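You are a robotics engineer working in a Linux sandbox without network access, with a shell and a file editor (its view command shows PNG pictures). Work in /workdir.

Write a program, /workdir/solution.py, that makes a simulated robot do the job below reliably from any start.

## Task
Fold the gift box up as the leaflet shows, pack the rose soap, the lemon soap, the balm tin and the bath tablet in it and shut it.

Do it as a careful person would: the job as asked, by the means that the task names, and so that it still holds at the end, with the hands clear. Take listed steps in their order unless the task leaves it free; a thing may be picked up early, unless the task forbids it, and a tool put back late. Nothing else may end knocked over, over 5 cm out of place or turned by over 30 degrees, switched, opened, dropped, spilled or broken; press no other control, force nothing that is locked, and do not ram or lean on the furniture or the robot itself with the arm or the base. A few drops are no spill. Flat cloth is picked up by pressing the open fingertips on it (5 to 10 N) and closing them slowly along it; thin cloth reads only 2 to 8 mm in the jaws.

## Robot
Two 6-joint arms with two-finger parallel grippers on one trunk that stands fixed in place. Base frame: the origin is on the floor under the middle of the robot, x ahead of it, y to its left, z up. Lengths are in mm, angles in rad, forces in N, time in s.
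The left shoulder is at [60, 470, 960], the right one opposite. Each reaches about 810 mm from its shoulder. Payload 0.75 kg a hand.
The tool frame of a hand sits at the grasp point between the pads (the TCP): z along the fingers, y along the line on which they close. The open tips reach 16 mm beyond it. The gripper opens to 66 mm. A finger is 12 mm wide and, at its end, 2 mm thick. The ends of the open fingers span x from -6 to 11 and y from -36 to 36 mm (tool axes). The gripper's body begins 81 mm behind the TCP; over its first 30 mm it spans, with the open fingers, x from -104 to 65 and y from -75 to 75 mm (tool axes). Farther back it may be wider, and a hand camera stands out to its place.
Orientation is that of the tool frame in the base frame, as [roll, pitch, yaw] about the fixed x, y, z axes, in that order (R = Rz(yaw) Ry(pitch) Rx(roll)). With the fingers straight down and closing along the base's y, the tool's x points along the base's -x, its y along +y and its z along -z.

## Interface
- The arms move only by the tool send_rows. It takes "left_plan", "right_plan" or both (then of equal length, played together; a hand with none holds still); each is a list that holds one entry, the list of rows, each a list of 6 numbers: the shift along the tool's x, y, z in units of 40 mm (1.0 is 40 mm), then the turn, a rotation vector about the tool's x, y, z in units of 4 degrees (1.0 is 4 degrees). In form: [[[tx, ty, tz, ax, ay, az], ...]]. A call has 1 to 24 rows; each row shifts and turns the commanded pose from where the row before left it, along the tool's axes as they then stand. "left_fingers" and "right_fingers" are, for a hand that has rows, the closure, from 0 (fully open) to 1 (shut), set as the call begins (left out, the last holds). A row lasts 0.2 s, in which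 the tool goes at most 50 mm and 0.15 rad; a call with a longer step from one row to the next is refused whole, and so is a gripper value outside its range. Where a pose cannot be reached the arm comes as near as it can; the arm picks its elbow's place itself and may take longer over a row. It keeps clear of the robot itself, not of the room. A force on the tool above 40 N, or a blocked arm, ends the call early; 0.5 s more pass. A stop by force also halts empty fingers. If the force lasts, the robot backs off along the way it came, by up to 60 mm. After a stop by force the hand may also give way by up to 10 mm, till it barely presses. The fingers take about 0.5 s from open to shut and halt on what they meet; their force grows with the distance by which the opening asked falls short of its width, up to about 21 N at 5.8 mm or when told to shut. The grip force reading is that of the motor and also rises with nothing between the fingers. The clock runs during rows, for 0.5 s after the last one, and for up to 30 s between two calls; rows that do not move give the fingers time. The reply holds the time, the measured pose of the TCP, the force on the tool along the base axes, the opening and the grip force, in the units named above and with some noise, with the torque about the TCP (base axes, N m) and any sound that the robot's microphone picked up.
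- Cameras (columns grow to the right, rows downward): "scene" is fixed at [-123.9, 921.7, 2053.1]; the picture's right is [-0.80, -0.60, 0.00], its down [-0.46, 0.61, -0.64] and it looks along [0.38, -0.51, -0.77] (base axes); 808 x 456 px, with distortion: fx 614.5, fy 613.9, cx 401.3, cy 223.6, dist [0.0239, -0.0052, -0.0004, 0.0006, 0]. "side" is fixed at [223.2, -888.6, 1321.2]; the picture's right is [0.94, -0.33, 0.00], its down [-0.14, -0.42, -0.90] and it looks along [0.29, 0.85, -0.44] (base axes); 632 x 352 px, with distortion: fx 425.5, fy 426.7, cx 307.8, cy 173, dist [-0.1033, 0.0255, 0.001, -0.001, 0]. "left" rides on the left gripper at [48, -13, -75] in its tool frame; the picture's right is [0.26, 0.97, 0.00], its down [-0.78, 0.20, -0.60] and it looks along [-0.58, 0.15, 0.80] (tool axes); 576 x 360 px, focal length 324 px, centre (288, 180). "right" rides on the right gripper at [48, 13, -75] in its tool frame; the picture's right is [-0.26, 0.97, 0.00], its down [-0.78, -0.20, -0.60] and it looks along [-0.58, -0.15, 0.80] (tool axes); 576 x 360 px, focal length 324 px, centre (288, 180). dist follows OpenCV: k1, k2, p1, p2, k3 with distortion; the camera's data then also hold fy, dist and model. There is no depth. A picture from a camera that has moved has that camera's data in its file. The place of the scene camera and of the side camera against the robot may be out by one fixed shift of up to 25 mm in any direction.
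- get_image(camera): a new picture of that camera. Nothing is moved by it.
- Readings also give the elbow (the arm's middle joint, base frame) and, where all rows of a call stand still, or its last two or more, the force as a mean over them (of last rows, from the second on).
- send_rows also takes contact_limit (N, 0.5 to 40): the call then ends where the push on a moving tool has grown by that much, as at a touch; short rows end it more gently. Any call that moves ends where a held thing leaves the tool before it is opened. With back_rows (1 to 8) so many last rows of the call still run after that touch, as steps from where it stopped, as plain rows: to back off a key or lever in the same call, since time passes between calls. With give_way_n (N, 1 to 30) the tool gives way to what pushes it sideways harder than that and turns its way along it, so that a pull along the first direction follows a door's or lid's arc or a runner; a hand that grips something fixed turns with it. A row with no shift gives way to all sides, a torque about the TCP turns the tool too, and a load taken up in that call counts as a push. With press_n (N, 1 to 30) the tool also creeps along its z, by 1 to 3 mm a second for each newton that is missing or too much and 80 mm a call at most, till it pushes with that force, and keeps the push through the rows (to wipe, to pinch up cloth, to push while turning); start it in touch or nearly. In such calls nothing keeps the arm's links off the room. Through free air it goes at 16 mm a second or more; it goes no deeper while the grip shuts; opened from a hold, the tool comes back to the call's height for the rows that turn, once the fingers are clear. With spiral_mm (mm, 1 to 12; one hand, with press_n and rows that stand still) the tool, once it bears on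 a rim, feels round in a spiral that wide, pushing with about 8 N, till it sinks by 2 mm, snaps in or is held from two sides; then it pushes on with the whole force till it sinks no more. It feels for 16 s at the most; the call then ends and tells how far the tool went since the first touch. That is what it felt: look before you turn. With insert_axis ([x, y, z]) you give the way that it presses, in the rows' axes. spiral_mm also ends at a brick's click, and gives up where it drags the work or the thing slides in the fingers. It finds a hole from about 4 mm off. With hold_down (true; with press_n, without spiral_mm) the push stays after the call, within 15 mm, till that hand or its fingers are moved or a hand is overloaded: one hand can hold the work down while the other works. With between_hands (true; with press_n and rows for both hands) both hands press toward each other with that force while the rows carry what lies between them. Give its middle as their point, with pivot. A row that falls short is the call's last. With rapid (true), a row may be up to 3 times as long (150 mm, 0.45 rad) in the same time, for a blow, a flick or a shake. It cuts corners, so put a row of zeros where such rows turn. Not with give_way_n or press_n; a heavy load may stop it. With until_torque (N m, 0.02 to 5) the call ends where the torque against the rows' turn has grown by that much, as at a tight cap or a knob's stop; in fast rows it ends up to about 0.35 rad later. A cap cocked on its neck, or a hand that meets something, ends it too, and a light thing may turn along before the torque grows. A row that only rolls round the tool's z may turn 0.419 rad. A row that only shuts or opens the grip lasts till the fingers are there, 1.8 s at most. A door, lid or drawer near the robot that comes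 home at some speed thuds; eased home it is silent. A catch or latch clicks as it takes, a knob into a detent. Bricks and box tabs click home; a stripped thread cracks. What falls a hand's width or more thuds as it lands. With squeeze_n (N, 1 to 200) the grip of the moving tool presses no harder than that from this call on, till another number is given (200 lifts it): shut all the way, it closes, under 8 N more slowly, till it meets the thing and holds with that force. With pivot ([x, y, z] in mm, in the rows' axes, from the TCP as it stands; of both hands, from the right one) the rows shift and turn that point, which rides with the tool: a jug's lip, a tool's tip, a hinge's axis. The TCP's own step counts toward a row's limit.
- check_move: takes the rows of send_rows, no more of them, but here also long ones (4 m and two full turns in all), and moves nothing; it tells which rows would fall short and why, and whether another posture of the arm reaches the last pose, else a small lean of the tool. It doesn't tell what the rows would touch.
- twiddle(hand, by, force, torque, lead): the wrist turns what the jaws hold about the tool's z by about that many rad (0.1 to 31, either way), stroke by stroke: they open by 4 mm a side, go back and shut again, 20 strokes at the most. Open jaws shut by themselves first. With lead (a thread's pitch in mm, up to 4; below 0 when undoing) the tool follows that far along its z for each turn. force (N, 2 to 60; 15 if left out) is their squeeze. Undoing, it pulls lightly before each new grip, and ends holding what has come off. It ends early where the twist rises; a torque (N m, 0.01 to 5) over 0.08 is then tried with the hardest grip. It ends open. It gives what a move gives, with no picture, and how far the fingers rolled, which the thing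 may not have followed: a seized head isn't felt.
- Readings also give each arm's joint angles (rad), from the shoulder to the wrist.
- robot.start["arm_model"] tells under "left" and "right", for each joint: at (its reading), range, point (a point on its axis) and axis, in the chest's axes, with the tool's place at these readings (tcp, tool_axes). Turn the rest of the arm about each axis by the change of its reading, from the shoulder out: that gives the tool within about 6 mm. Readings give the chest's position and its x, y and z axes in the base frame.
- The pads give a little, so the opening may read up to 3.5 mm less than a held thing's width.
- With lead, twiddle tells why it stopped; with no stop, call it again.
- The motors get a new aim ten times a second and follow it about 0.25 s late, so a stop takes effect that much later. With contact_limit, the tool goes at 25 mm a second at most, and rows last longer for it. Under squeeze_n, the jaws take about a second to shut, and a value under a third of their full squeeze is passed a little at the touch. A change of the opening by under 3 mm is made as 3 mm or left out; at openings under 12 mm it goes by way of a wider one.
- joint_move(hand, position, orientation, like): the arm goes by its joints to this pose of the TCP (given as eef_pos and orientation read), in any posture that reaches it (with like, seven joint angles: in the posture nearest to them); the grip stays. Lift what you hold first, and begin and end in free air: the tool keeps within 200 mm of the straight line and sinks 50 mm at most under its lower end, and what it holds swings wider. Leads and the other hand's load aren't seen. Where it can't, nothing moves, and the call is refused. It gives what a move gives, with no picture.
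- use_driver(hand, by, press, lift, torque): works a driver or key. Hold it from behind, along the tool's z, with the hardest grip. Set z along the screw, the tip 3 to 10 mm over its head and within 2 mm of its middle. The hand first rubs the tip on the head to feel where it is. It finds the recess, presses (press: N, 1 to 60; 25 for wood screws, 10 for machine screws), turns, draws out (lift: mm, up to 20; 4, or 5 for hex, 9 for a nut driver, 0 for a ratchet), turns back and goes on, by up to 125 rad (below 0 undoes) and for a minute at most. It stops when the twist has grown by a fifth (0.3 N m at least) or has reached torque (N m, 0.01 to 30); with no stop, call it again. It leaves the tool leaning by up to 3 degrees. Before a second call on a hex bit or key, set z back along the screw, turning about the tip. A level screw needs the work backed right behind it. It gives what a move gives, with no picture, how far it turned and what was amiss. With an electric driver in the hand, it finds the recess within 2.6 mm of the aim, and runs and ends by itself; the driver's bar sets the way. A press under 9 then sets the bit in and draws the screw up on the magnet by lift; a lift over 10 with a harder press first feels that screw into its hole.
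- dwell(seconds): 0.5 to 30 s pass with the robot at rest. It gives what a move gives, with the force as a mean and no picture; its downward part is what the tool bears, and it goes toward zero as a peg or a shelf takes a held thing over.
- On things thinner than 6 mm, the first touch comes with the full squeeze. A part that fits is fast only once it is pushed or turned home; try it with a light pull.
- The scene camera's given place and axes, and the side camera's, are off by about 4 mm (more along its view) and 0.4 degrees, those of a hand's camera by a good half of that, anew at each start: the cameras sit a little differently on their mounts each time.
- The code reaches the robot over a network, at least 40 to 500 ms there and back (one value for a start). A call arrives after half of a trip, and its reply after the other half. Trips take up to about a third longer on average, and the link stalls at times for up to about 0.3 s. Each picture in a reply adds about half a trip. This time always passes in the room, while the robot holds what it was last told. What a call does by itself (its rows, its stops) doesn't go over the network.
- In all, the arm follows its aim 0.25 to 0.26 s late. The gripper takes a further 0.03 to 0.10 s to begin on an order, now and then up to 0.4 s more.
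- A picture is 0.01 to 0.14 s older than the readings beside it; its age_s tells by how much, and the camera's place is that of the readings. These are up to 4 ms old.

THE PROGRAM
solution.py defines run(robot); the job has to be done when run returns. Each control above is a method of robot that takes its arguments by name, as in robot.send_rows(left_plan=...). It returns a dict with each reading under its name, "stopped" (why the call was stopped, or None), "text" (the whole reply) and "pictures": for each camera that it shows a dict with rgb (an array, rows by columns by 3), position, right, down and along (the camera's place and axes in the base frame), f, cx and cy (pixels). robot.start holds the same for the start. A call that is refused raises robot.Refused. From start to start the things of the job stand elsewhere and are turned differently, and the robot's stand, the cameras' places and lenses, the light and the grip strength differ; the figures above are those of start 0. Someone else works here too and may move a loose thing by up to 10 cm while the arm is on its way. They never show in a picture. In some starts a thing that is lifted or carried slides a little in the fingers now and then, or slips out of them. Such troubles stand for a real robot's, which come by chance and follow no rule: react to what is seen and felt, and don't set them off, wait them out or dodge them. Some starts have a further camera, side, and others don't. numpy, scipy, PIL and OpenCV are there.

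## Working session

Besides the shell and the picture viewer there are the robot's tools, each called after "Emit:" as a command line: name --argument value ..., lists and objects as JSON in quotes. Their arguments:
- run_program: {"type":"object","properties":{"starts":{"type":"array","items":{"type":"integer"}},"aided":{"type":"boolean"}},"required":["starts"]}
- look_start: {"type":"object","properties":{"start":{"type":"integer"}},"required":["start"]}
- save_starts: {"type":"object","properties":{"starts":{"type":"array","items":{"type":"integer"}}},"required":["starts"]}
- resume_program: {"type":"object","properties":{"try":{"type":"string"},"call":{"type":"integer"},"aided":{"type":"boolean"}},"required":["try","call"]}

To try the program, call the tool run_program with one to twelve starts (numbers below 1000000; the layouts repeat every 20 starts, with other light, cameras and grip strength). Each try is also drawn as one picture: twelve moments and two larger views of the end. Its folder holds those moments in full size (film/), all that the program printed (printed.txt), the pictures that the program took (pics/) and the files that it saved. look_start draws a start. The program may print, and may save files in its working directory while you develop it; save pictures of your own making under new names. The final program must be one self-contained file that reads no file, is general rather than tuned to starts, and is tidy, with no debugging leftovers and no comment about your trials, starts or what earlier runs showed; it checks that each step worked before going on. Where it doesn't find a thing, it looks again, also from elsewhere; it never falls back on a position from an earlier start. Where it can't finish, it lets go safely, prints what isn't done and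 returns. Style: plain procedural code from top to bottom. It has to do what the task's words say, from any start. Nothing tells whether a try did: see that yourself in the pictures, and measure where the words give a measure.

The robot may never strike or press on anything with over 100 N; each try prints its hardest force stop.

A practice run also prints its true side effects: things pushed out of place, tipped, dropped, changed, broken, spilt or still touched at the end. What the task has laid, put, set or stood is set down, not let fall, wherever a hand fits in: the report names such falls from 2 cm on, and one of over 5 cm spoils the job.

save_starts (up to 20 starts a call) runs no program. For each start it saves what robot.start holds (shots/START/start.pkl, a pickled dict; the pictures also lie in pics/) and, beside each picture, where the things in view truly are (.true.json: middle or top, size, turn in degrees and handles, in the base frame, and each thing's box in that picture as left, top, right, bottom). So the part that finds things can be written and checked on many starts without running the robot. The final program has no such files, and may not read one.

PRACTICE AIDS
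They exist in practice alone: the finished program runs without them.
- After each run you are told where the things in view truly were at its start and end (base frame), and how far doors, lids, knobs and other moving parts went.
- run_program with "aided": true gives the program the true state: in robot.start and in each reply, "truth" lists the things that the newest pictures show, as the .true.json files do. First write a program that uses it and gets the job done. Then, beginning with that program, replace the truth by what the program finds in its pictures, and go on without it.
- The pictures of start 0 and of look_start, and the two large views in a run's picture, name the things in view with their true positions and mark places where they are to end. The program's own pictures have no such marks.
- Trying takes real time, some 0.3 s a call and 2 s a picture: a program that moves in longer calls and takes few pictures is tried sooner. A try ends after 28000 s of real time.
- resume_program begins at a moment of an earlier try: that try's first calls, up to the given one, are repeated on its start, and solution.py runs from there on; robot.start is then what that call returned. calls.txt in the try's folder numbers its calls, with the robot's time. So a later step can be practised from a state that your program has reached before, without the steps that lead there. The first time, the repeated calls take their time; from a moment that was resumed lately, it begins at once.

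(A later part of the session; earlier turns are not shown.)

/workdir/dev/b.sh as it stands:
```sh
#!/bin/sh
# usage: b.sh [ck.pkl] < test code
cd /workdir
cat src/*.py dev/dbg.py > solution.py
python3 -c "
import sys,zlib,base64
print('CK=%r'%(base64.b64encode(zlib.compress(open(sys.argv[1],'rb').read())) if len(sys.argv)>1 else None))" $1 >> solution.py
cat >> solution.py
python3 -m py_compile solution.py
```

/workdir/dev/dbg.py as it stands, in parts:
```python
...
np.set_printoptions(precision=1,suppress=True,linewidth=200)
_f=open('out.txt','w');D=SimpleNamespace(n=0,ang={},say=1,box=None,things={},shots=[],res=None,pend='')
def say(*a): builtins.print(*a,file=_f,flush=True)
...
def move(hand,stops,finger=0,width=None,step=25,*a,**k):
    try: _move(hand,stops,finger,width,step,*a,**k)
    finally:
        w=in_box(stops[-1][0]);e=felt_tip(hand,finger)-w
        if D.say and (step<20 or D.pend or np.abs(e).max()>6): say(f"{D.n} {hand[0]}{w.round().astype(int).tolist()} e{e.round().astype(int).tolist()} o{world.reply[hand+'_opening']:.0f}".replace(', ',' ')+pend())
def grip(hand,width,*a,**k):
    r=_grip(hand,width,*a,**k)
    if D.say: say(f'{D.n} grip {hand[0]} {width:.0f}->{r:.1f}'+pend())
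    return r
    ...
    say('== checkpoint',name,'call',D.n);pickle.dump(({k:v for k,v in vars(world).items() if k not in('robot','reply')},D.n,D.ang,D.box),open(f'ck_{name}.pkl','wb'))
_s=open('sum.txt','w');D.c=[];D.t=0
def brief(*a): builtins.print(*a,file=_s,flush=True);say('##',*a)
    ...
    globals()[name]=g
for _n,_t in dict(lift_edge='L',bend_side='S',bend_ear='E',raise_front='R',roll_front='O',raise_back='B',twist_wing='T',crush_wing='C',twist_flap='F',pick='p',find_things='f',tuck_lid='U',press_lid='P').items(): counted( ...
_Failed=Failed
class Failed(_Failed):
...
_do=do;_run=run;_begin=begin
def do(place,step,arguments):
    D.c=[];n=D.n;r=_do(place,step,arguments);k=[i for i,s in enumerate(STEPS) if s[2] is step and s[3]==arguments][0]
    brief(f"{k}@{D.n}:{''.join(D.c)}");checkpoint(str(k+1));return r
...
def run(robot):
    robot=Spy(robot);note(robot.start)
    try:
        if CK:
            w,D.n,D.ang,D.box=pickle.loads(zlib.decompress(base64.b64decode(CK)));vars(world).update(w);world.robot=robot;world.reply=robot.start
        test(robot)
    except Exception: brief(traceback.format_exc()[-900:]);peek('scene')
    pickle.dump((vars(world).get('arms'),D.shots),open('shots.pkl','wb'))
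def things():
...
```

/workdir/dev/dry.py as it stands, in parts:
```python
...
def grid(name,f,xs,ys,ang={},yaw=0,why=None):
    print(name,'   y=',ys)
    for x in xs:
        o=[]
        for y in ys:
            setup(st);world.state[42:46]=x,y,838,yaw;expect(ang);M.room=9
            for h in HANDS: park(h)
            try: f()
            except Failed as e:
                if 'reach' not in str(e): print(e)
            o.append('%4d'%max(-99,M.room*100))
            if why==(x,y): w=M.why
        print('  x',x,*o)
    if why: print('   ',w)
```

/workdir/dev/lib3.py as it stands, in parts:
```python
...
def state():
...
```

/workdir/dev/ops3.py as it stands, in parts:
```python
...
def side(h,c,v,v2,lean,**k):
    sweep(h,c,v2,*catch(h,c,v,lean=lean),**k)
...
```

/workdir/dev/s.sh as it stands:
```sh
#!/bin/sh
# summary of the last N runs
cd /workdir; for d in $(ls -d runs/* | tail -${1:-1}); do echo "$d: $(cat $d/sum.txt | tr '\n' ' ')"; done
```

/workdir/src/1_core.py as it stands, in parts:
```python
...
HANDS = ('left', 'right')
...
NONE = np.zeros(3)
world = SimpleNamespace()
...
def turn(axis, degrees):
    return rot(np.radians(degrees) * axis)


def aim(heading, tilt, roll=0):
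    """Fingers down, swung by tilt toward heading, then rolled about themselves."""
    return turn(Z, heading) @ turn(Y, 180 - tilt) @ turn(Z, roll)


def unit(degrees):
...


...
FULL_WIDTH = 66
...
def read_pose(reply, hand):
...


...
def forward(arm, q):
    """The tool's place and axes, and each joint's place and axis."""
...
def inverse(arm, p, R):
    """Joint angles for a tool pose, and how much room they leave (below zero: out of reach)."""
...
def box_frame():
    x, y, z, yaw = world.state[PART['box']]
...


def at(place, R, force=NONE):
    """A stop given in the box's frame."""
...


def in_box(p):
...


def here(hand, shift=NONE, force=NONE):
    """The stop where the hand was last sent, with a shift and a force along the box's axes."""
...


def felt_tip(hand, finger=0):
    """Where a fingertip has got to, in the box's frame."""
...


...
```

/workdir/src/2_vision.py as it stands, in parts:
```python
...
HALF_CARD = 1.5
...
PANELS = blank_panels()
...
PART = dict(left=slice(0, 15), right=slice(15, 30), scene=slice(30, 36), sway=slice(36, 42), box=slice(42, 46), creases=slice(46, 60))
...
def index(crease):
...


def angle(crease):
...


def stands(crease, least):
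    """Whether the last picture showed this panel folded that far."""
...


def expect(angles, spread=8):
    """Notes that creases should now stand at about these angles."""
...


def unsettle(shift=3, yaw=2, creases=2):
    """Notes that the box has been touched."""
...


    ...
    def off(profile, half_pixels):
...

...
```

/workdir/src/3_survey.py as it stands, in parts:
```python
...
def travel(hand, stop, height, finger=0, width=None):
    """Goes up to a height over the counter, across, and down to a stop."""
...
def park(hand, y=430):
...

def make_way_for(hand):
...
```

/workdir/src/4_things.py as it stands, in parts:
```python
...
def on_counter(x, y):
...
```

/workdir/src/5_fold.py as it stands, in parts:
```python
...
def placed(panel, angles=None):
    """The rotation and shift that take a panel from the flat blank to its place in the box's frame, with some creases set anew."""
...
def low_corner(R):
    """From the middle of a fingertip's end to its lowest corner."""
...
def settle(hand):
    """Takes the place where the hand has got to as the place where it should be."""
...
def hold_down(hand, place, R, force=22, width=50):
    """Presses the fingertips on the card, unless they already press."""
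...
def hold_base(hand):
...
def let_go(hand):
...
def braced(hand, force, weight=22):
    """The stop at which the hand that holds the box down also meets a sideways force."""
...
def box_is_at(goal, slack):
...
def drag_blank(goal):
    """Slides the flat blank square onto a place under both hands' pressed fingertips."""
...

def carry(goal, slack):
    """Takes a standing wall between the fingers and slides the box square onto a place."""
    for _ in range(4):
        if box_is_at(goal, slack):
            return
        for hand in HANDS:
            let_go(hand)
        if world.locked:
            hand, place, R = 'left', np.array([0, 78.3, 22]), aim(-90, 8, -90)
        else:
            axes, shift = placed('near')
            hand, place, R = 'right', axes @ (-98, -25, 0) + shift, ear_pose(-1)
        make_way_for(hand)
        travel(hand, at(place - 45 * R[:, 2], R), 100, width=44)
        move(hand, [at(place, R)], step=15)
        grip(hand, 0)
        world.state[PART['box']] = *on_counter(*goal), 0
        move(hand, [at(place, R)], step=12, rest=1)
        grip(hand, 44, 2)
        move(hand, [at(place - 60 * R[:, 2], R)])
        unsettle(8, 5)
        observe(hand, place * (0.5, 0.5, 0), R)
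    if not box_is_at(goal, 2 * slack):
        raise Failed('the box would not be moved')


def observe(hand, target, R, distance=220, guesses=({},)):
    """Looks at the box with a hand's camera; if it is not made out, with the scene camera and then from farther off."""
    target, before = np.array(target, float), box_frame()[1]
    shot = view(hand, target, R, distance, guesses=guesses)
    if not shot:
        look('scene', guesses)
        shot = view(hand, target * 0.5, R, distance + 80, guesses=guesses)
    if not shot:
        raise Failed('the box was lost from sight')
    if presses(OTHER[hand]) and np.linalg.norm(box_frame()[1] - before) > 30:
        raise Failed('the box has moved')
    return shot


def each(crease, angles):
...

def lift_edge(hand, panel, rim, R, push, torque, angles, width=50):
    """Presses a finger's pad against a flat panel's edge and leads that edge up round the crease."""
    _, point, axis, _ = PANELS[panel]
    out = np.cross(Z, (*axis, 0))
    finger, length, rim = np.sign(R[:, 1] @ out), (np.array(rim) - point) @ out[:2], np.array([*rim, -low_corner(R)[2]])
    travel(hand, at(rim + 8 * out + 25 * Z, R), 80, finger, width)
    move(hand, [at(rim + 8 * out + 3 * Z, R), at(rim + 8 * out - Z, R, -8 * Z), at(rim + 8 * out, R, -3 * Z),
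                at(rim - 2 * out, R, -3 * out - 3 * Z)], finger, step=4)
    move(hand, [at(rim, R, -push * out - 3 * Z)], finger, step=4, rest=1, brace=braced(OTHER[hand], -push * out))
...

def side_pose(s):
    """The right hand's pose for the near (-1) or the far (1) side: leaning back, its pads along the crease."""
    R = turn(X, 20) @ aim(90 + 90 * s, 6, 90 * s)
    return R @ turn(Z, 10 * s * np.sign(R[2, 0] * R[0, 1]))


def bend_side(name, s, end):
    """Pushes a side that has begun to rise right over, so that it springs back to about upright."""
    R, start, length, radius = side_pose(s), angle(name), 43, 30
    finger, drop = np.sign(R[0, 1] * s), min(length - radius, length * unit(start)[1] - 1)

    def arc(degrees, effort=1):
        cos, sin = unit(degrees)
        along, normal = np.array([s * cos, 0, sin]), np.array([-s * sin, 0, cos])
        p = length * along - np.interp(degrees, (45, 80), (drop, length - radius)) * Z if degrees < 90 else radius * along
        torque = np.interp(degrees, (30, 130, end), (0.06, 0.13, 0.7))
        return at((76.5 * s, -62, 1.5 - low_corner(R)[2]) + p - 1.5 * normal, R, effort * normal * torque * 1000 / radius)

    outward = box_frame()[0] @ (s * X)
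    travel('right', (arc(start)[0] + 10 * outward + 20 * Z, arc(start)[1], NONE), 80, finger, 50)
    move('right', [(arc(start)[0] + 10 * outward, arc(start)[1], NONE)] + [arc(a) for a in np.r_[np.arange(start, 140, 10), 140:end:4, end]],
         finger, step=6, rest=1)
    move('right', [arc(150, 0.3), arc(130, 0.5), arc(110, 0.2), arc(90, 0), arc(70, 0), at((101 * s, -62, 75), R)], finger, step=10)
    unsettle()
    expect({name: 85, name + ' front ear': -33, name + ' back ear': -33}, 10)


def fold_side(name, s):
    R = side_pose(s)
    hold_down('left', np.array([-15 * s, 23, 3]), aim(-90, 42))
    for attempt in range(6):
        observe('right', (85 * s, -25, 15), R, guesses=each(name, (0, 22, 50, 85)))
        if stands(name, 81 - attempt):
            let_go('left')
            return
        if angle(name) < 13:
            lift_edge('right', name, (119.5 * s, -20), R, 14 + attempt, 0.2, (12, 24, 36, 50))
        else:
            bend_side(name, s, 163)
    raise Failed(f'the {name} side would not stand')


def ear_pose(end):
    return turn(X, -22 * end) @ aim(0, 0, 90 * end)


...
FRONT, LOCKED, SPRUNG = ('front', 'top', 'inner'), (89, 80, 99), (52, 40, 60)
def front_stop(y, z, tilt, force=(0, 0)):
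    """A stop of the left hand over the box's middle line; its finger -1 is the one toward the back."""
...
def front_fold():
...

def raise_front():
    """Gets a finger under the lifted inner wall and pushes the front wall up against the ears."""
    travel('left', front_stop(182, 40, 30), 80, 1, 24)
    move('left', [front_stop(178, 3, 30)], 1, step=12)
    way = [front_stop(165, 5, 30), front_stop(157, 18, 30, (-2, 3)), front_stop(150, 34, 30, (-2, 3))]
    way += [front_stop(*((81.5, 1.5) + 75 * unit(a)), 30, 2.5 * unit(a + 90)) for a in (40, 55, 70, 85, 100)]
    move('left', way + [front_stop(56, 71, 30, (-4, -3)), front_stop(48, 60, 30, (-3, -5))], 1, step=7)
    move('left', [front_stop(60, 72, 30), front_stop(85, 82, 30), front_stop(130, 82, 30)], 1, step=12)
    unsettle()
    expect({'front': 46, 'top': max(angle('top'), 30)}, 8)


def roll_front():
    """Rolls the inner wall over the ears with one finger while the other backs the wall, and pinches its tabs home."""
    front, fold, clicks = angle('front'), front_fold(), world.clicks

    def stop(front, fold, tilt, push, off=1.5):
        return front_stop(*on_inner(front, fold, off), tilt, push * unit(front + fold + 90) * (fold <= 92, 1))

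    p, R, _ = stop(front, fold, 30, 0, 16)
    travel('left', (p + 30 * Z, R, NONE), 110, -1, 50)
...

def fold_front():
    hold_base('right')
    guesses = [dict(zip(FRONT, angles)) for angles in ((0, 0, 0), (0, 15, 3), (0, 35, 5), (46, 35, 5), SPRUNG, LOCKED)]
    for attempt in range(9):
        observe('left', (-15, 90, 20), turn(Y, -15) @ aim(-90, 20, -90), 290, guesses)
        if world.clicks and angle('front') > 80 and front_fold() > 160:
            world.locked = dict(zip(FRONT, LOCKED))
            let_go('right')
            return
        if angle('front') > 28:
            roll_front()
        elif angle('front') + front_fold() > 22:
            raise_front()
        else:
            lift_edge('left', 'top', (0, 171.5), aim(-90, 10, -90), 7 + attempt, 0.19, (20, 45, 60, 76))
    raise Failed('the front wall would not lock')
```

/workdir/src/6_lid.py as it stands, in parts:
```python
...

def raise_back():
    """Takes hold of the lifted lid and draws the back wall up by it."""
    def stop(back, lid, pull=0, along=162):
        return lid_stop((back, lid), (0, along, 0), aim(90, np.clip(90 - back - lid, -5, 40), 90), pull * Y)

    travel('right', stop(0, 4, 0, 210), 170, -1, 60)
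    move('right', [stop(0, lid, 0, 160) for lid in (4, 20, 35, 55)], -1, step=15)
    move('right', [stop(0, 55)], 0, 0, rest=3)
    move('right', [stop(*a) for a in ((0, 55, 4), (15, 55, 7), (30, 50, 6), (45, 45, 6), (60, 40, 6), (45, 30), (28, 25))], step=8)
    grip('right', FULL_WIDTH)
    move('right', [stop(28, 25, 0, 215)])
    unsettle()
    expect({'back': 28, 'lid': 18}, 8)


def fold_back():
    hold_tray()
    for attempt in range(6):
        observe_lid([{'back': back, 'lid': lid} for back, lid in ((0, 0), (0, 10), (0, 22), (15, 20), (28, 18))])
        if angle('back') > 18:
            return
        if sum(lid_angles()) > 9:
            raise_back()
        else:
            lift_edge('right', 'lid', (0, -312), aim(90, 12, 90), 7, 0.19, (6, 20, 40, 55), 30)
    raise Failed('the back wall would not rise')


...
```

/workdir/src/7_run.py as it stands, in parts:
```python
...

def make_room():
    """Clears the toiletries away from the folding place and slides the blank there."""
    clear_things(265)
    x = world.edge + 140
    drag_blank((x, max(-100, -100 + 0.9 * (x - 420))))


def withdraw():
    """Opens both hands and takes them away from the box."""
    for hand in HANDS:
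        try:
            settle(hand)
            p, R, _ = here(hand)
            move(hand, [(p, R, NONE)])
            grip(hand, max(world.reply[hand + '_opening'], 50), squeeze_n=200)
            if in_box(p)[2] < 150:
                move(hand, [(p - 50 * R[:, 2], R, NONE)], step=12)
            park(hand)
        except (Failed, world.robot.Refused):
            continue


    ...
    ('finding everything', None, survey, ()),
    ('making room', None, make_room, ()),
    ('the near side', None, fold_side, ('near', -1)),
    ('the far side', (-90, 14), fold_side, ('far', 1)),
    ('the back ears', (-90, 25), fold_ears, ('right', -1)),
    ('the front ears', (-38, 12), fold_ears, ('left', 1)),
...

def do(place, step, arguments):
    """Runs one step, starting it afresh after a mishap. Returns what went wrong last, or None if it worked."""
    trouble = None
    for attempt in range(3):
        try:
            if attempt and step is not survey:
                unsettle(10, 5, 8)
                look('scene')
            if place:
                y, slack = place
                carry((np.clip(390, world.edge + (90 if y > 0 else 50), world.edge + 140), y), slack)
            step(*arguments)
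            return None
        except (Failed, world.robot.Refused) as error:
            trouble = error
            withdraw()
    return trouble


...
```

```bash
cd /workdir; cp -r src dev/src_v1; python3 - <<'E'
s=open('src/5_fold.py').read()
def swap(a,b,new):
    global s
    i=s.index(a);j=s.index(b,i) if b else len(s);old=s[i:j];s=s[:i]+new+s[j:];return old
swap("def carry(","def observe(",'''def take_wall():
    """Pinches the front wall once it is locked, else the near side. Returns the hand and its place and orientation."""
    if world.locked:
        hand, place, R = 'left', np.array([0, 78.3, 22]), aim(-90, 8, -90)
    else:
        axes, shift = placed('near')
        hand, place, R = 'right', axes @ (-98, -35, 0) + shift, ear_pose(-1)
    make_way_for(hand)
    travel(hand, at(place - 45 * R[:, 2], R), 100, width=44)
    move(hand, [at(place, R)], step=15)
    if grip(hand, 0) < 0.8:
        raise Failed('the wall was missed')
    return hand, place, R


def leave_wall(hand, place, R):
    grip(hand, 44, 2)
    move(hand, [at(place - 60 * R[:, 2], R)])
    unsettle(8, 5)


def carry(goal, slack):
    """Slides the box square onto a place by one of its walls."""
    for _ in range(4):
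        if box_is_at(goal, slack):
            return
        for hand in HANDS:
            let_go(hand)
        hand, place, R = take_wall()
        world.state[PART['box']] = *on_counter(*goal), 0
        move(hand, [at(place, R)], step=12, rest=1)
        leave_wall(hand, place, R)
        observe(hand, place * (0.5, 0.5, 0), R)
    if not box_is_at(goal, 2 * slack):
        raise Failed('the box would not be moved')


def tilt_tray(panel, press, degrees):
    """Starts a crease from its long end: the left hand holds the flat panel down and the right tilts the rest up."""
    for hand in HANDS:
        let_go(hand)
    hold_down('left', np.array([*press, 3]), aim(-90, 42), 20, 14)
    observe('right', (-30, -10, 0), ear_pose(-1))
    _, place, R = take_wall()
    point, axis = np.r_[PANELS[panel][1], HALF_CARD], np.r_[PANELS[panel][2], 0]

    def stop(degrees, lift=0):
        tilt = turn(axis, -degrees)
        return at(point + tilt @ (place - point), turn(axis, -degrees / 2) @ R, lift * tilt[:, 2])

    rest = 0.55 * (degrees - 10)
    move('right', [stop(a, 2.5) for a in np.linspace(0, degrees, 8)[1:]] + [stop(degrees, 2.5)] * 2 + [stop(degrees - 10), stop(rest)], step=15)
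    let_go('left')
    move('right', [stop(0)], step=10, rest=1)
    leave_wall('right', place, R)
    expect({panel: rest}, 5)


''')
lift=swap("def lift_edge(","def side_pose(","")
swap("def side_pose(","def ear_pose(",'''def side_pose(s):
    """The right hand's pose for the near (-1) or the far (1) side: leaning back, its pads along the crease."""
    R = turn(X, 20) @ aim(90 + 90 * s, 6 if s > 0 else 28, 90 * s)
    return R @ turn(Z, 10 * s * np.sign(R[2, 0] * R[0, 1]))


def bend_side(name, s):
    """Gets a pad under a side's edge and pushes the side right over, so that it springs back to about upright."""
    R, start, length, radius, end = side_pose(s), angle(name), 43, 30, 163
    finger, slope = np.sign(R[0, 1] * s), np.degrees(np.arctan2(-R[2, 2], -s * R[0, 2]))
    overlap = min(length - radius, length * unit(start)[1] - 1) if s > 0 else length - radius

    def arc(degrees, effort=1):
        cos, sin = unit(degrees)
        along, normal = np.array([s * cos, 0, sin]), np.array([-s * sin, 0, cos])
        back = np.insert(unit(max(degrees, slope)), 1, 0) * (s, 1, 1)
        p = length * along - np.interp(degrees, (45, 80), (overlap, length - radius)) * back
        force = normal * np.interp(degrees, (0, 17, 35, 130, end), (0, 5, 3, 4.5, 20)) - along * np.interp(degrees, (20, 60), (5, 0))
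        return at((76.5 * s, -62, 1.5 - low_corner(R)[2]) + p - 1.5 * normal, R, effort * force)

    p, tool, _ = arc(start)
    p = p + box_frame()[0] @ (10 * s * X)
    travel('right', (p - 30 * tool[:, 2], tool, NONE), 80, finger, 50)
    move('right', [(p, tool, NONE)] + [arc(a) for a in np.r_[start:140:9, 140:end:4, end]], finger, step=6, rest=5)
    move('right', [arc(150, 0.3), arc(130, 0.5), arc(110, 0.2), arc(90, 0), arc(70, 0), at((110 * s, -62, 75), R)], finger, step=10)
    unsettle()
    expect({name: 85, name + ' front ear': -33, name + ' back ear': -33}, 10)


def fold_side(name, s):
    """The near side is begun where it overhangs the counter, the far side by tilting the blank."""
    for attempt in range(5):
        if angle(name) < 12 and s < 0:
            drag_blank((world.edge + 85, max(-100, -100 + 0.9 * (world.edge - 335))))
        elif angle(name) < 12:
            tilt_tray(name, (93, 45), 44)
        hold_down('left', np.array([-15 * s, 23, 3]), aim(-90, 42))
        observe('right', (85 * s, -25, 15), side_pose(s), guesses=each(name, (0, 20, 50, 82)))
        if stands(name, 79 - 2 * attempt):
            let_go('left')
            return
        if angle(name) >= 12 or s < 0:
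            bend_side(name, s)
    raise Failed(f'the {name} side would not stand')


''')
swap("def raise_front(","def roll_front(",'''def raise_front():
    """Pushes the front wall up against the ears, and the inner wall on over them from close by the top crease."""
    def stop(centre, radius, degrees, push):
        return front_stop(*(centre + radius * unit(degrees) + 3.5 * unit(degrees - 90)), 35, push * unit(degrees + 90))

    travel('left', front_stop(200, 45, 35), 80, width=0)
    move('left', [front_stop(188, 4, 35), front_stop(166, 6, 35), front_stop(158, 18, 35, (-2, 2))]
         + [stop((81.5, 1.5), radius, a, 2.5) for a, radius in ((30, 76), (45, 72), (60, 68), (75, 65), (88, 64))], step=8)
    move('left', [stop((81.5, 44.6), 21, a, push) for a, push in ((105, 9), (125, 7), (145, 6), (165, 6))], step=4, brace=braced('right', -7 * Y))
    move('left', [front_stop(66, 66, 35), front_stop(88, 80, 35), front_stop(135, 82, 35)], step=10, brace=braced('right', NONE))
    unsettle()
    expect({'front': 46, 'top': 35}, 8)


''')
swap("def fold_front(",None,'''def fold_front():
    guesses = [dict(zip(FRONT, angles)) for angles in ((0, 0, 0), (14, 0, 0), (46, 5, 0), (46, 35, 5), SPRUNG, LOCKED)]
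    for _ in range(7):
        if angle('front') < 7:
            tilt_tray('front', (0, 101), 35)
        hold_base('right')
        observe('left', (-15, 90, 20), turn(Y, -15) @ aim(-90, 20, -90), 290, guesses)
        if world.clicks and angle('front') > 80 and front_fold() > 160:
            world.locked = dict(zip(FRONT, LOCKED))
            let_go('right')
            return
        if angle('front') > 28 and front_fold() > 18:
            roll_front()
        elif angle('front') >= 7:
            raise_front()
    raise Failed('the front wall would not lock')


''')
open('src/5_fold.py','w').write(s)

s=open('src/6_lid.py').read()
s=s.replace("def raise_back():",'''def lift_lid():
    """Presses a finger's pad against the flat flap's edge and leads that edge up round the lid's crease."""
    R, length, push = aim(90, 12, 90), 187.3, 7
    finger, rim = np.sign(-R[1, 1]), np.array([0, -312, -low_corner(R)[2]])
    travel('right', at(rim + (0, -8, 25), R), 80, finger, 30)
    move('right', [at(rim + (0, -8, 3), R), at(rim + (0, -8, -1), R, -8 * Z), at(rim - 8 * Y, R, -3 * Z), at(rim + 2 * Y, R, 3 * (Y - Z))],
         finger, step=4)
    move('right', [at(rim, R, push * Y - 3 * Z)], finger, step=4, rest=1, brace=braced('left', push * Y))
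    crease = rim + (length + np.clip((felt_tip('right', finger) - rim)[1], -5, 5)) * Y

    def arc(degrees, effort=1, clear=0):
        cos, sin = unit(degrees)
        along, normal = np.array([0, -cos, sin]), np.array([0, sin, cos])
        force = np.interp(degrees, (0, 17, 45), (0, 1, 0.5)) * normal - push * along - 3 * max(0, 1 - degrees / 10) * Z
        return crease + (length + clear) * along, R, effort * force

    for low, high in ((0, 6), (6, 20), (20, 40), (40, 55)):
        move('right', [at(*arc(a)) for a in np.linspace(low, high, 7)[1:]], finger, step=6, brace=braced('left', arc(high)[2]))
        if (felt_tip('right', finger) - arc(high)[0])[1] > 14:
            settle('right')
            move('right', [here('right'), here('right', (0, -10, 30))], step=10, brace=braced('left', NONE))
            break
    else:
        move('right', [at(*arc(55, 0.3)), at(*arc(43, 0, 6)), at(*arc(27, 0, 14))], finger, step=6, brace=braced('left', NONE))
    unsettle()
    expect({'lid': 0.55 * (high - 10)}, 10)


def raise_back():''').replace("lift_edge('right', 'lid', (0, -312), aim(90, 12, 90), 7, 0.19, (6, 20, 40, 55), 30)","lift_lid()")
open('src/6_lid.py','w').write(s)

s=open('src/7_run.py').read()
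swap("def make_room","def withdraw","")
swap("            grip(hand, max(","        except (Failed",'''            if world.reply[hand + '_opening'] > world.arms[hand].width + 0.8:
                grip(hand, min(world.reply[hand + '_opening'] + 24, FULL_WIDTH), squeeze_n=200)
            if in_box(p)[2] < 150:
                move(hand, [(p - 40 * R[:, 2] + rise * Z, R, NONE) for rise in (0, 40)], step=12)
            park(hand)
''')
s=s.replace("('making room', None, make_room, ())","('making room', None, clear_things, (265,))")
open('src/7_run.py','w').write(s)
s=open('dev/dbg.py').read()
s=s.replace("lift_edge='L'","lift_lid='L',tilt_tray='t'")
s=s.replace("        w=in_box(stops[-1][0]);","""        for h in HANDS:
            arm=world.arms[h];r=world.reply;q=inverse(arm,*read_pose(r,h))[0];p,_,pts,ax=forward(arm,q)
            D.loads.append((h,q,inverse(arm,*arm.sent)[0],-(np.sum(np.cross(p-pts,r[h+'_wrist_force'])*ax,1)/1000+ax@r[h+'_torque']),arm.force,arm.drift,r[h+'_wrist_force']))
        w=in_box(stops[-1][0]);""").replace("shots=[],res","loads=[],shots=[],res").replace("    pickle.dump((vars(world).get('arms')","    pickle.dump(D.loads,open('loads.pkl','wb'))\n    pickle.dump((vars(world).get('arms')")
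open('dev/dbg.py','w').write(s)
E
cat dev/dry.py | head -40; grep -n "lift_edge" src/*.py
```

```text
import sys;sys.path.insert(0,'/workdir/dev');from off import *;import off,fake
st=start(5);M=SimpleNamespace()
def _look(*a,**k): return True
off.look=_look
_plan=off.plan
def plan2(hand,stops,finger,width,step):
    for p,R,F in stops:
        q,room=motor_angles(hand,p-R@tip_lever(finger,width),R)
        if room<M.room: M.room=room;M.why=(hand[0],in_box(p).round().astype(int).tolist(),np.degrees(q).round().astype(int).tolist())
    return _plan(hand,stops,finger,width,200)
off.plan=plan2
off.play=lambda *a,**k:True
off.felt_tip=lambda h,f=0:in_box(here(h)[0]+here(h)[1][:,1]*f*world.arms[h].width/2)
off.settle=lambda h:0
def grid(name,f,xs,ys,ang={},yaw=0,why=None):
    print(name,'   y=',ys)
    for x in xs:
        o=[]
        for y in ys:
            setup(st);world.state[42:46]=x,y,838,yaw;expect(ang);M.room=9
            for h in HANDS: park(h)
            try: f()
            except Failed as e:
                if 'reach' not in str(e): print(e)
            o.append('%4d'%max(-99,M.room*100))
            if why==(x,y): w=M.why
        print('  x',x,*o)
    if why: print('   ',w)
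```

```bash
cd /workdir; cat > /tmp/t.py <<'E'
import sys;sys.path.insert(0,'/workdir/dev');from dry import *
off.grip=lambda h,w,*a,**k:(setattr(world.arms[h],'width',w),2)[1]
_s=off.setup
def su(st): _s(st);world.locked={};world.edge=257
import dry;dry.setup=su
def near(): hold_down('left', np.array([15, 23, 3]), aim(-90, 42));observe('right', (-85, -25, 15), side_pose(-1));bend_side('near',-1)
grid('near',near,(280,292,342,392,442,457),(-115,-100,-80,-65))
grid('tilt far',lambda:tilt_tray('far',(93,45),44),(347,390,407,420),(-105,-90,-75),{'near':80})
grid('bend far',lambda:bend_side('far',1),(347,390,407,420),(-105,-90,-75),{'near':80,'far':18})
grid('tilt front',lambda:tilt_tray('front',(0,101),35),(347,390,407,420),(-60,-38,-16),{'near':80})
grid('raise front',raise_front,(347,390,407,420),(-60,-38,-16),{'near':80})
E
python3 /tmp/t.py
```

```text
near    y= (-115, -100, -80, -65)
  x 280   26   27   30   30
  x 292   23   25   28   30
  x 342   16   18   21   23
  x 392   12   14   17   20
  x 442    2    9   12   15
  x 457    3    2   11   14
tilt far    y= (-105, -90, -75)
  x 347   25   32   38
  x 390    5   11   18
  x 407    0    3    9
  x 420   -6    0    3
bend far    y= (-105, -90, -75)
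  x 347   51   51   51
  x 390   44   40   35
  x 407   34   30   26
  x 420   27   23   18
tilt front    y= (-60, -38, -16)
  x 347   40   42   43
  x 390   48   49   45
  x 407   51   51   40
  x 420   51   47   35
raise front    y= (-60, -38, -16)
  x 347   45   46   47
  x 390   51   51   51
  x 407   51   51   51
  x 420   51   51   51
```

```bash
cd /workdir; sed -i "s/('the far side', (-90, 14)/('the far side', (-72, 12)/; s/('the back ears', (-90, 25)/('the back ears', (-75, 25)/; s/for attempt in range(3):\n        try/X/" src/7_run.py; sed -i 's/tilt_tray(name, (93, 45), 44)/tilt_tray(name, (93, 55), 44)/' src/5_fold.py
python3 - <<'E'
s=open('/workdir/src/7_run.py').read()
s=s.replace("def do(place, step, arguments):","def do(place, step, arguments, attempts=3):").replace("    for attempt in range(3):\n        try","    for attempt in range(attempts):\n        try")
open('/workdir/src/7_run.py','w').write(s)
s=open('/workdir/dev/dbg.py').read()
s=s.replace("r=_do(place,step,arguments)","r=_do(place,step,arguments,D.tries)").replace("D.c=[];D.t=0","D.c=[];D.tries=3")
open('/workdir/dev/dbg.py','w').write(s)
E
echo "D.tries=1" | sh dev/b.sh
```

```text
(no output)
```

Emit:
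run_program --starts '[4,0]' --aided true

```text
start 4: the program ran to its end; ended at 154 s after 67 calls; force stops 0; side effects: none; picture: runs/093_start4/film.png
truly, at the start (base frame, mm): gift box middle [335.0, -254.0, 839.0], turned -169.0 degrees; rose soap middle [393.0, 54.0, 847.0], turned -87.0 degrees; gift box inside top [335.0, -255.0, 841.0], turned -169.0 degrees; lemon soap middle [304.0, -17.0, 847.0], turned -83.0 degrees; balm tin middle [404.0, -11.0, 847.0], turned 5.0 degrees; bath tablet middle [320.0, 83.0, 847.0], turned -5.0 degrees; gift box inner wall middle [307.0, -104.0, 839.0], turned to 0.0 degrees (shut 90.0, open 0.0); gift box front wall middle [316.0, -152.0, 839.0], turned to -0.0 degrees (shut 90.0, open 0.0); gift box wall top middle [311.0, -128.0, 839.0], turned to 0.0 degrees (shut 90.0, open 0.0); gift box right front ear middle [219.0, -168.0, 839.0], turned to -0.0 degrees (shut 90.0, open 0.0); gift box right side middle [238.0, -272.0, 839.0], turned to 0.0 degrees (shut 90.0, open 0.0); gift box left front ear middle [412.0, -132.0, 839.0], turned to -0.0 degrees (shut 90.0, open 0.0); UV steriliser start button middle [493.0, 150.0, 868.0], slid to -0.0 (shut 0.0, open 2.0); gift box left side middle [431.0, -236.0, 839.0], turned to 0.0 degrees (shut 90.0, open 0.0); gift box back wall middle [354.0, -355.0, 839.0], turned to -0.0 degrees (shut 90.0, open 0.0); gift box right back ear middle [258.0, -373.0, 839.0], turned to 0.0 degrees (shut 90.0, open 0.0)
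truly, at the end (base frame, mm): gift box middle [335.0, -254.0, 840.0], turned -169.0 degrees; rose soap middle [376.0, 288.0, 847.0], turned -89.0 degrees; gift box inside top [335.0, -255.0, 841.0], turned -169.0 degrees; lemon soap middle [247.0, 289.0, 847.0], turned -90.0 degrees; balm tin middle [310.0, 290.0, 847.0], turned 6.0 degrees; bath tablet middle [441.0, 289.0, 847.0], turned -6.0 degrees; gift box right lid wing middle [285.0, -470.0, 840.0], turned to 0.0 degrees (shut 90.0, open 0.0); gift box right back ear middle [257.0, -372.0, 840.0], turned to 0.0 degrees (shut 90.0, open 0.0); gift box lid middle [372.0, -451.0, 839.0], turned to 0.0 degrees (shut 90.0, open 0.0); gift box back wall middle [354.0, -355.0, 840.0], turned to -0.0 degrees (shut 90.0, open 0.0); gift box lid flap middle [389.0, -543.0, 840.0], turned to 0.0 degrees (shut 90.0, open 0.0); gift box right side middle [238.0, -272.0, 840.0], turned to 0.0 degrees (shut 90.0, open 0.0); gift box left lid wing middle [459.0, -438.0, 840.0], turned to 0.0 degrees (shut 90.0, open 0.0); gift box left back ear middle [450.0, -336.0, 840.0], turned to 0.0 degrees (shut 90.0, open 0.0); wax pot's bail middle [525.0, -580.0, 899.0], turned to -0.0 degrees (shut 0.0, open 180.0); gift box left side middle [431.0, -236.0, 840.0], turned to -0.0 degrees (shut 90.0, open 0.0)
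truly, parts that move: gift box inner wall turns from 90 (shut) to 0 (open) degrees: 0 at the start, 0 to 0 on the way, 0 at the end; gift box front wall turns from 90 (shut) to 0 (open) degrees: -0 at the start, -0 to -0 on the way, -0 at the end; gift box wall top turns from 90 (shut) to 0 (open) degrees: 0 at the start, 0 to 0 on the way, -0 at the end; gift box right front ear turns from 90 (shut) to 0 (open) degrees: -0 at the start, -0 to -0 on the way, -0 at the end; gift box right side turns from 90 (shut) to 0 (open) degrees: 0 at the start, 0 to 0 on the way, 0 at the end; gift box left front ear turns from 90 (shut) to 0 (open) degrees: -0 at the start, -0 to -0 on the way, -0 at the end; UV steriliser start button slides from 0 (shut) to 2 (open) mm: -0 at the start, -0 to -0 on the way, -0 at the end; gift box left side turns from 90 (shut) to 0 (open) degrees: 0 at the start, 0 to 0 on the way, -0 at the end
Stopped, since the left hand cannot reach [289.  11. 848.]. Not done: the near side, the far side, the back ears, the front ears, the front wall, the back wall, the near wing, the far wing, the flap, packing, shutting

start 0: the program ran to its end; ended at 1128 s after 419 calls; force stops 0; side effects: none; picture: runs/093_start0/film.png
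truly, at the start (base frame, mm): gift box middle [532.0, -156.0, 839.0], turned -173.0 degrees; rose soap middle [555.0, 175.0, 847.0], turned -71.0 degrees; gift box inside top [532.0, -158.0, 841.0], turned -173.0 degrees; lemon soap middle [451.0, 73.0, 847.0], turned -69.0 degrees; balm tin middle [529.0, 85.0, 847.0], turned -6.0 degrees; bath tablet middle [468.0, 184.0, 847.0], turned 10.0 degrees; gift box right side middle [435.0, -168.0, 839.0], turned to 0.0 degrees (shut 90.0, open 0.0); gift box right front ear middle [422.0, -64.0, 839.0], turned to -0.0 degrees (shut 90.0, open 0.0); gift box right back ear middle [448.0, -270.0, 839.0], turned to 0.0 degrees (shut 90.0, open 0.0); gift box front wall middle [519.0, -53.0, 839.0], turned to -0.0 degrees (shut 90.0, open 0.0); gift box wall top middle [516.0, -29.0, 839.0], turned to 0.0 degrees (shut 90.0, open 0.0); gift box inner wall middle [513.0, -4.0, 839.0], turned to 0.0 degrees (shut 90.0, open 0.0); gift box back wall middle [545.0, -258.0, 839.0], turned to -0.0 degrees (shut 90.0, open 0.0); gift box right lid wing middle [470.0, -370.0, 839.0], turned to 0.0 degrees (shut 90.0, open 0.0); gift box left side middle [630.0, -144.0, 839.0], turned to 0.0 degrees (shut 90.0, open 0.0); gift box lid middle [558.0, -356.0, 839.0], turned to 0.0 degrees (shut 90.0, open 0.0)
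truly, at the end (base frame, mm): gift box middle [439.0, 44.0, 839.0], turned 180.0 degrees; rose soap middle [468.0, 10.0, 850.0], turned -90.0 degrees; gift box inside top [439.0, 43.0, 841.0], turned 180.0 degrees; lemon soap middle [407.0, 12.0, 850.0], turned -90.0 degrees; balm tin middle [407.0, 68.0, 850.0], turned -24.0 degrees; bath tablet middle [470.0, 68.0, 850.0], turned 10.0 degrees; gift box right front ear middle [389.0, 123.0, 861.0], turned to 89.5 degrees (shut 90.0, open 0.0); gift box wall top middle [439.0, 123.0, 883.0], turned to 79.9 degrees (shut 90.0, open 0.0); gift box front wall middle [439.0, 126.0, 861.0], turned to 89.4 degrees (shut 90.0, open 0.0); gift box inner wall middle [439.0, 119.0, 862.0], turned to 99.2 degrees (shut 90.0, open 0.0); gift box lid flap middle [439.0, 115.0, 867.0], turned to 86.6 degrees (shut 90.0, open 0.0); gift box left front ear middle [489.0, 123.0, 861.0], turned to 89.5 degrees (shut 90.0, open 0.0); wax pot's bail middle [675.0, -480.0, 899.0], turned to -0.0 degrees (shut 0.0, open 180.0)
truly, parts that move: gift box right side turns from 90 (shut) to 0 (open) degrees: 0 at the start, 0 to 153.3 on the way, 89 at the end; gift box right front ear turns from 90 (shut) to 0 (open) degrees: -0 at the start, -51.3 to 169.6 on the way, 89.5 at the end; gift box right back ear turns from 90 (shut) to 0 (open) degrees: 0 at the start, -51.2 to 166.3 on the way, 89.3 at the end; gift box front wall turns from 90 (shut) to 0 (open) degrees: -0 at the start, -0 to 91.3 on the way, 89.4 at the end; gift box wall top turns from 90 (shut) to 0 (open) degrees: 0 at the start, -0.1 to 86.7 on the way, 79.9 at the end; gift box inner wall turns from 90 (shut) to 0 (open) degrees: 0 at the start, 0 to 112.6 on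 the way, 99.2 at the end; gift box back wall turns from 90 (shut) to 0 (open) degrees: -0 at the start, -1.4 to 90.6 on the way, 86.8 at the end; gift box right lid wing turns from 90 (shut) to 0 (open) degrees: 0 at the start, 0 to 172 on the way, 94.6 at the end
The box is folded, packed and shut.
```

```bash
cd /workdir; sh dev/s.sh 2
```

```text
runs/093_start0: 0@28:f 1@57:pppp 2@90:S 3@124:tS 4@155:EE 5@195:EE 6@245:tRO 7@269:LB 8@290:TC 9@311:TC 10@324:F 11@383:ppppfp 12@416:UP END t1128 back 87 lid 92 flap 87 {'top': 80, 'flap': 87, 'nw': 95, 'fw': 95} 
runs/093_start4: 0@28:f 1@57:pppp 2@67:<61:the left hand cannot reach [289.  11. 848.]> END t153 back 0 lid 0 flap 0 {} 
```

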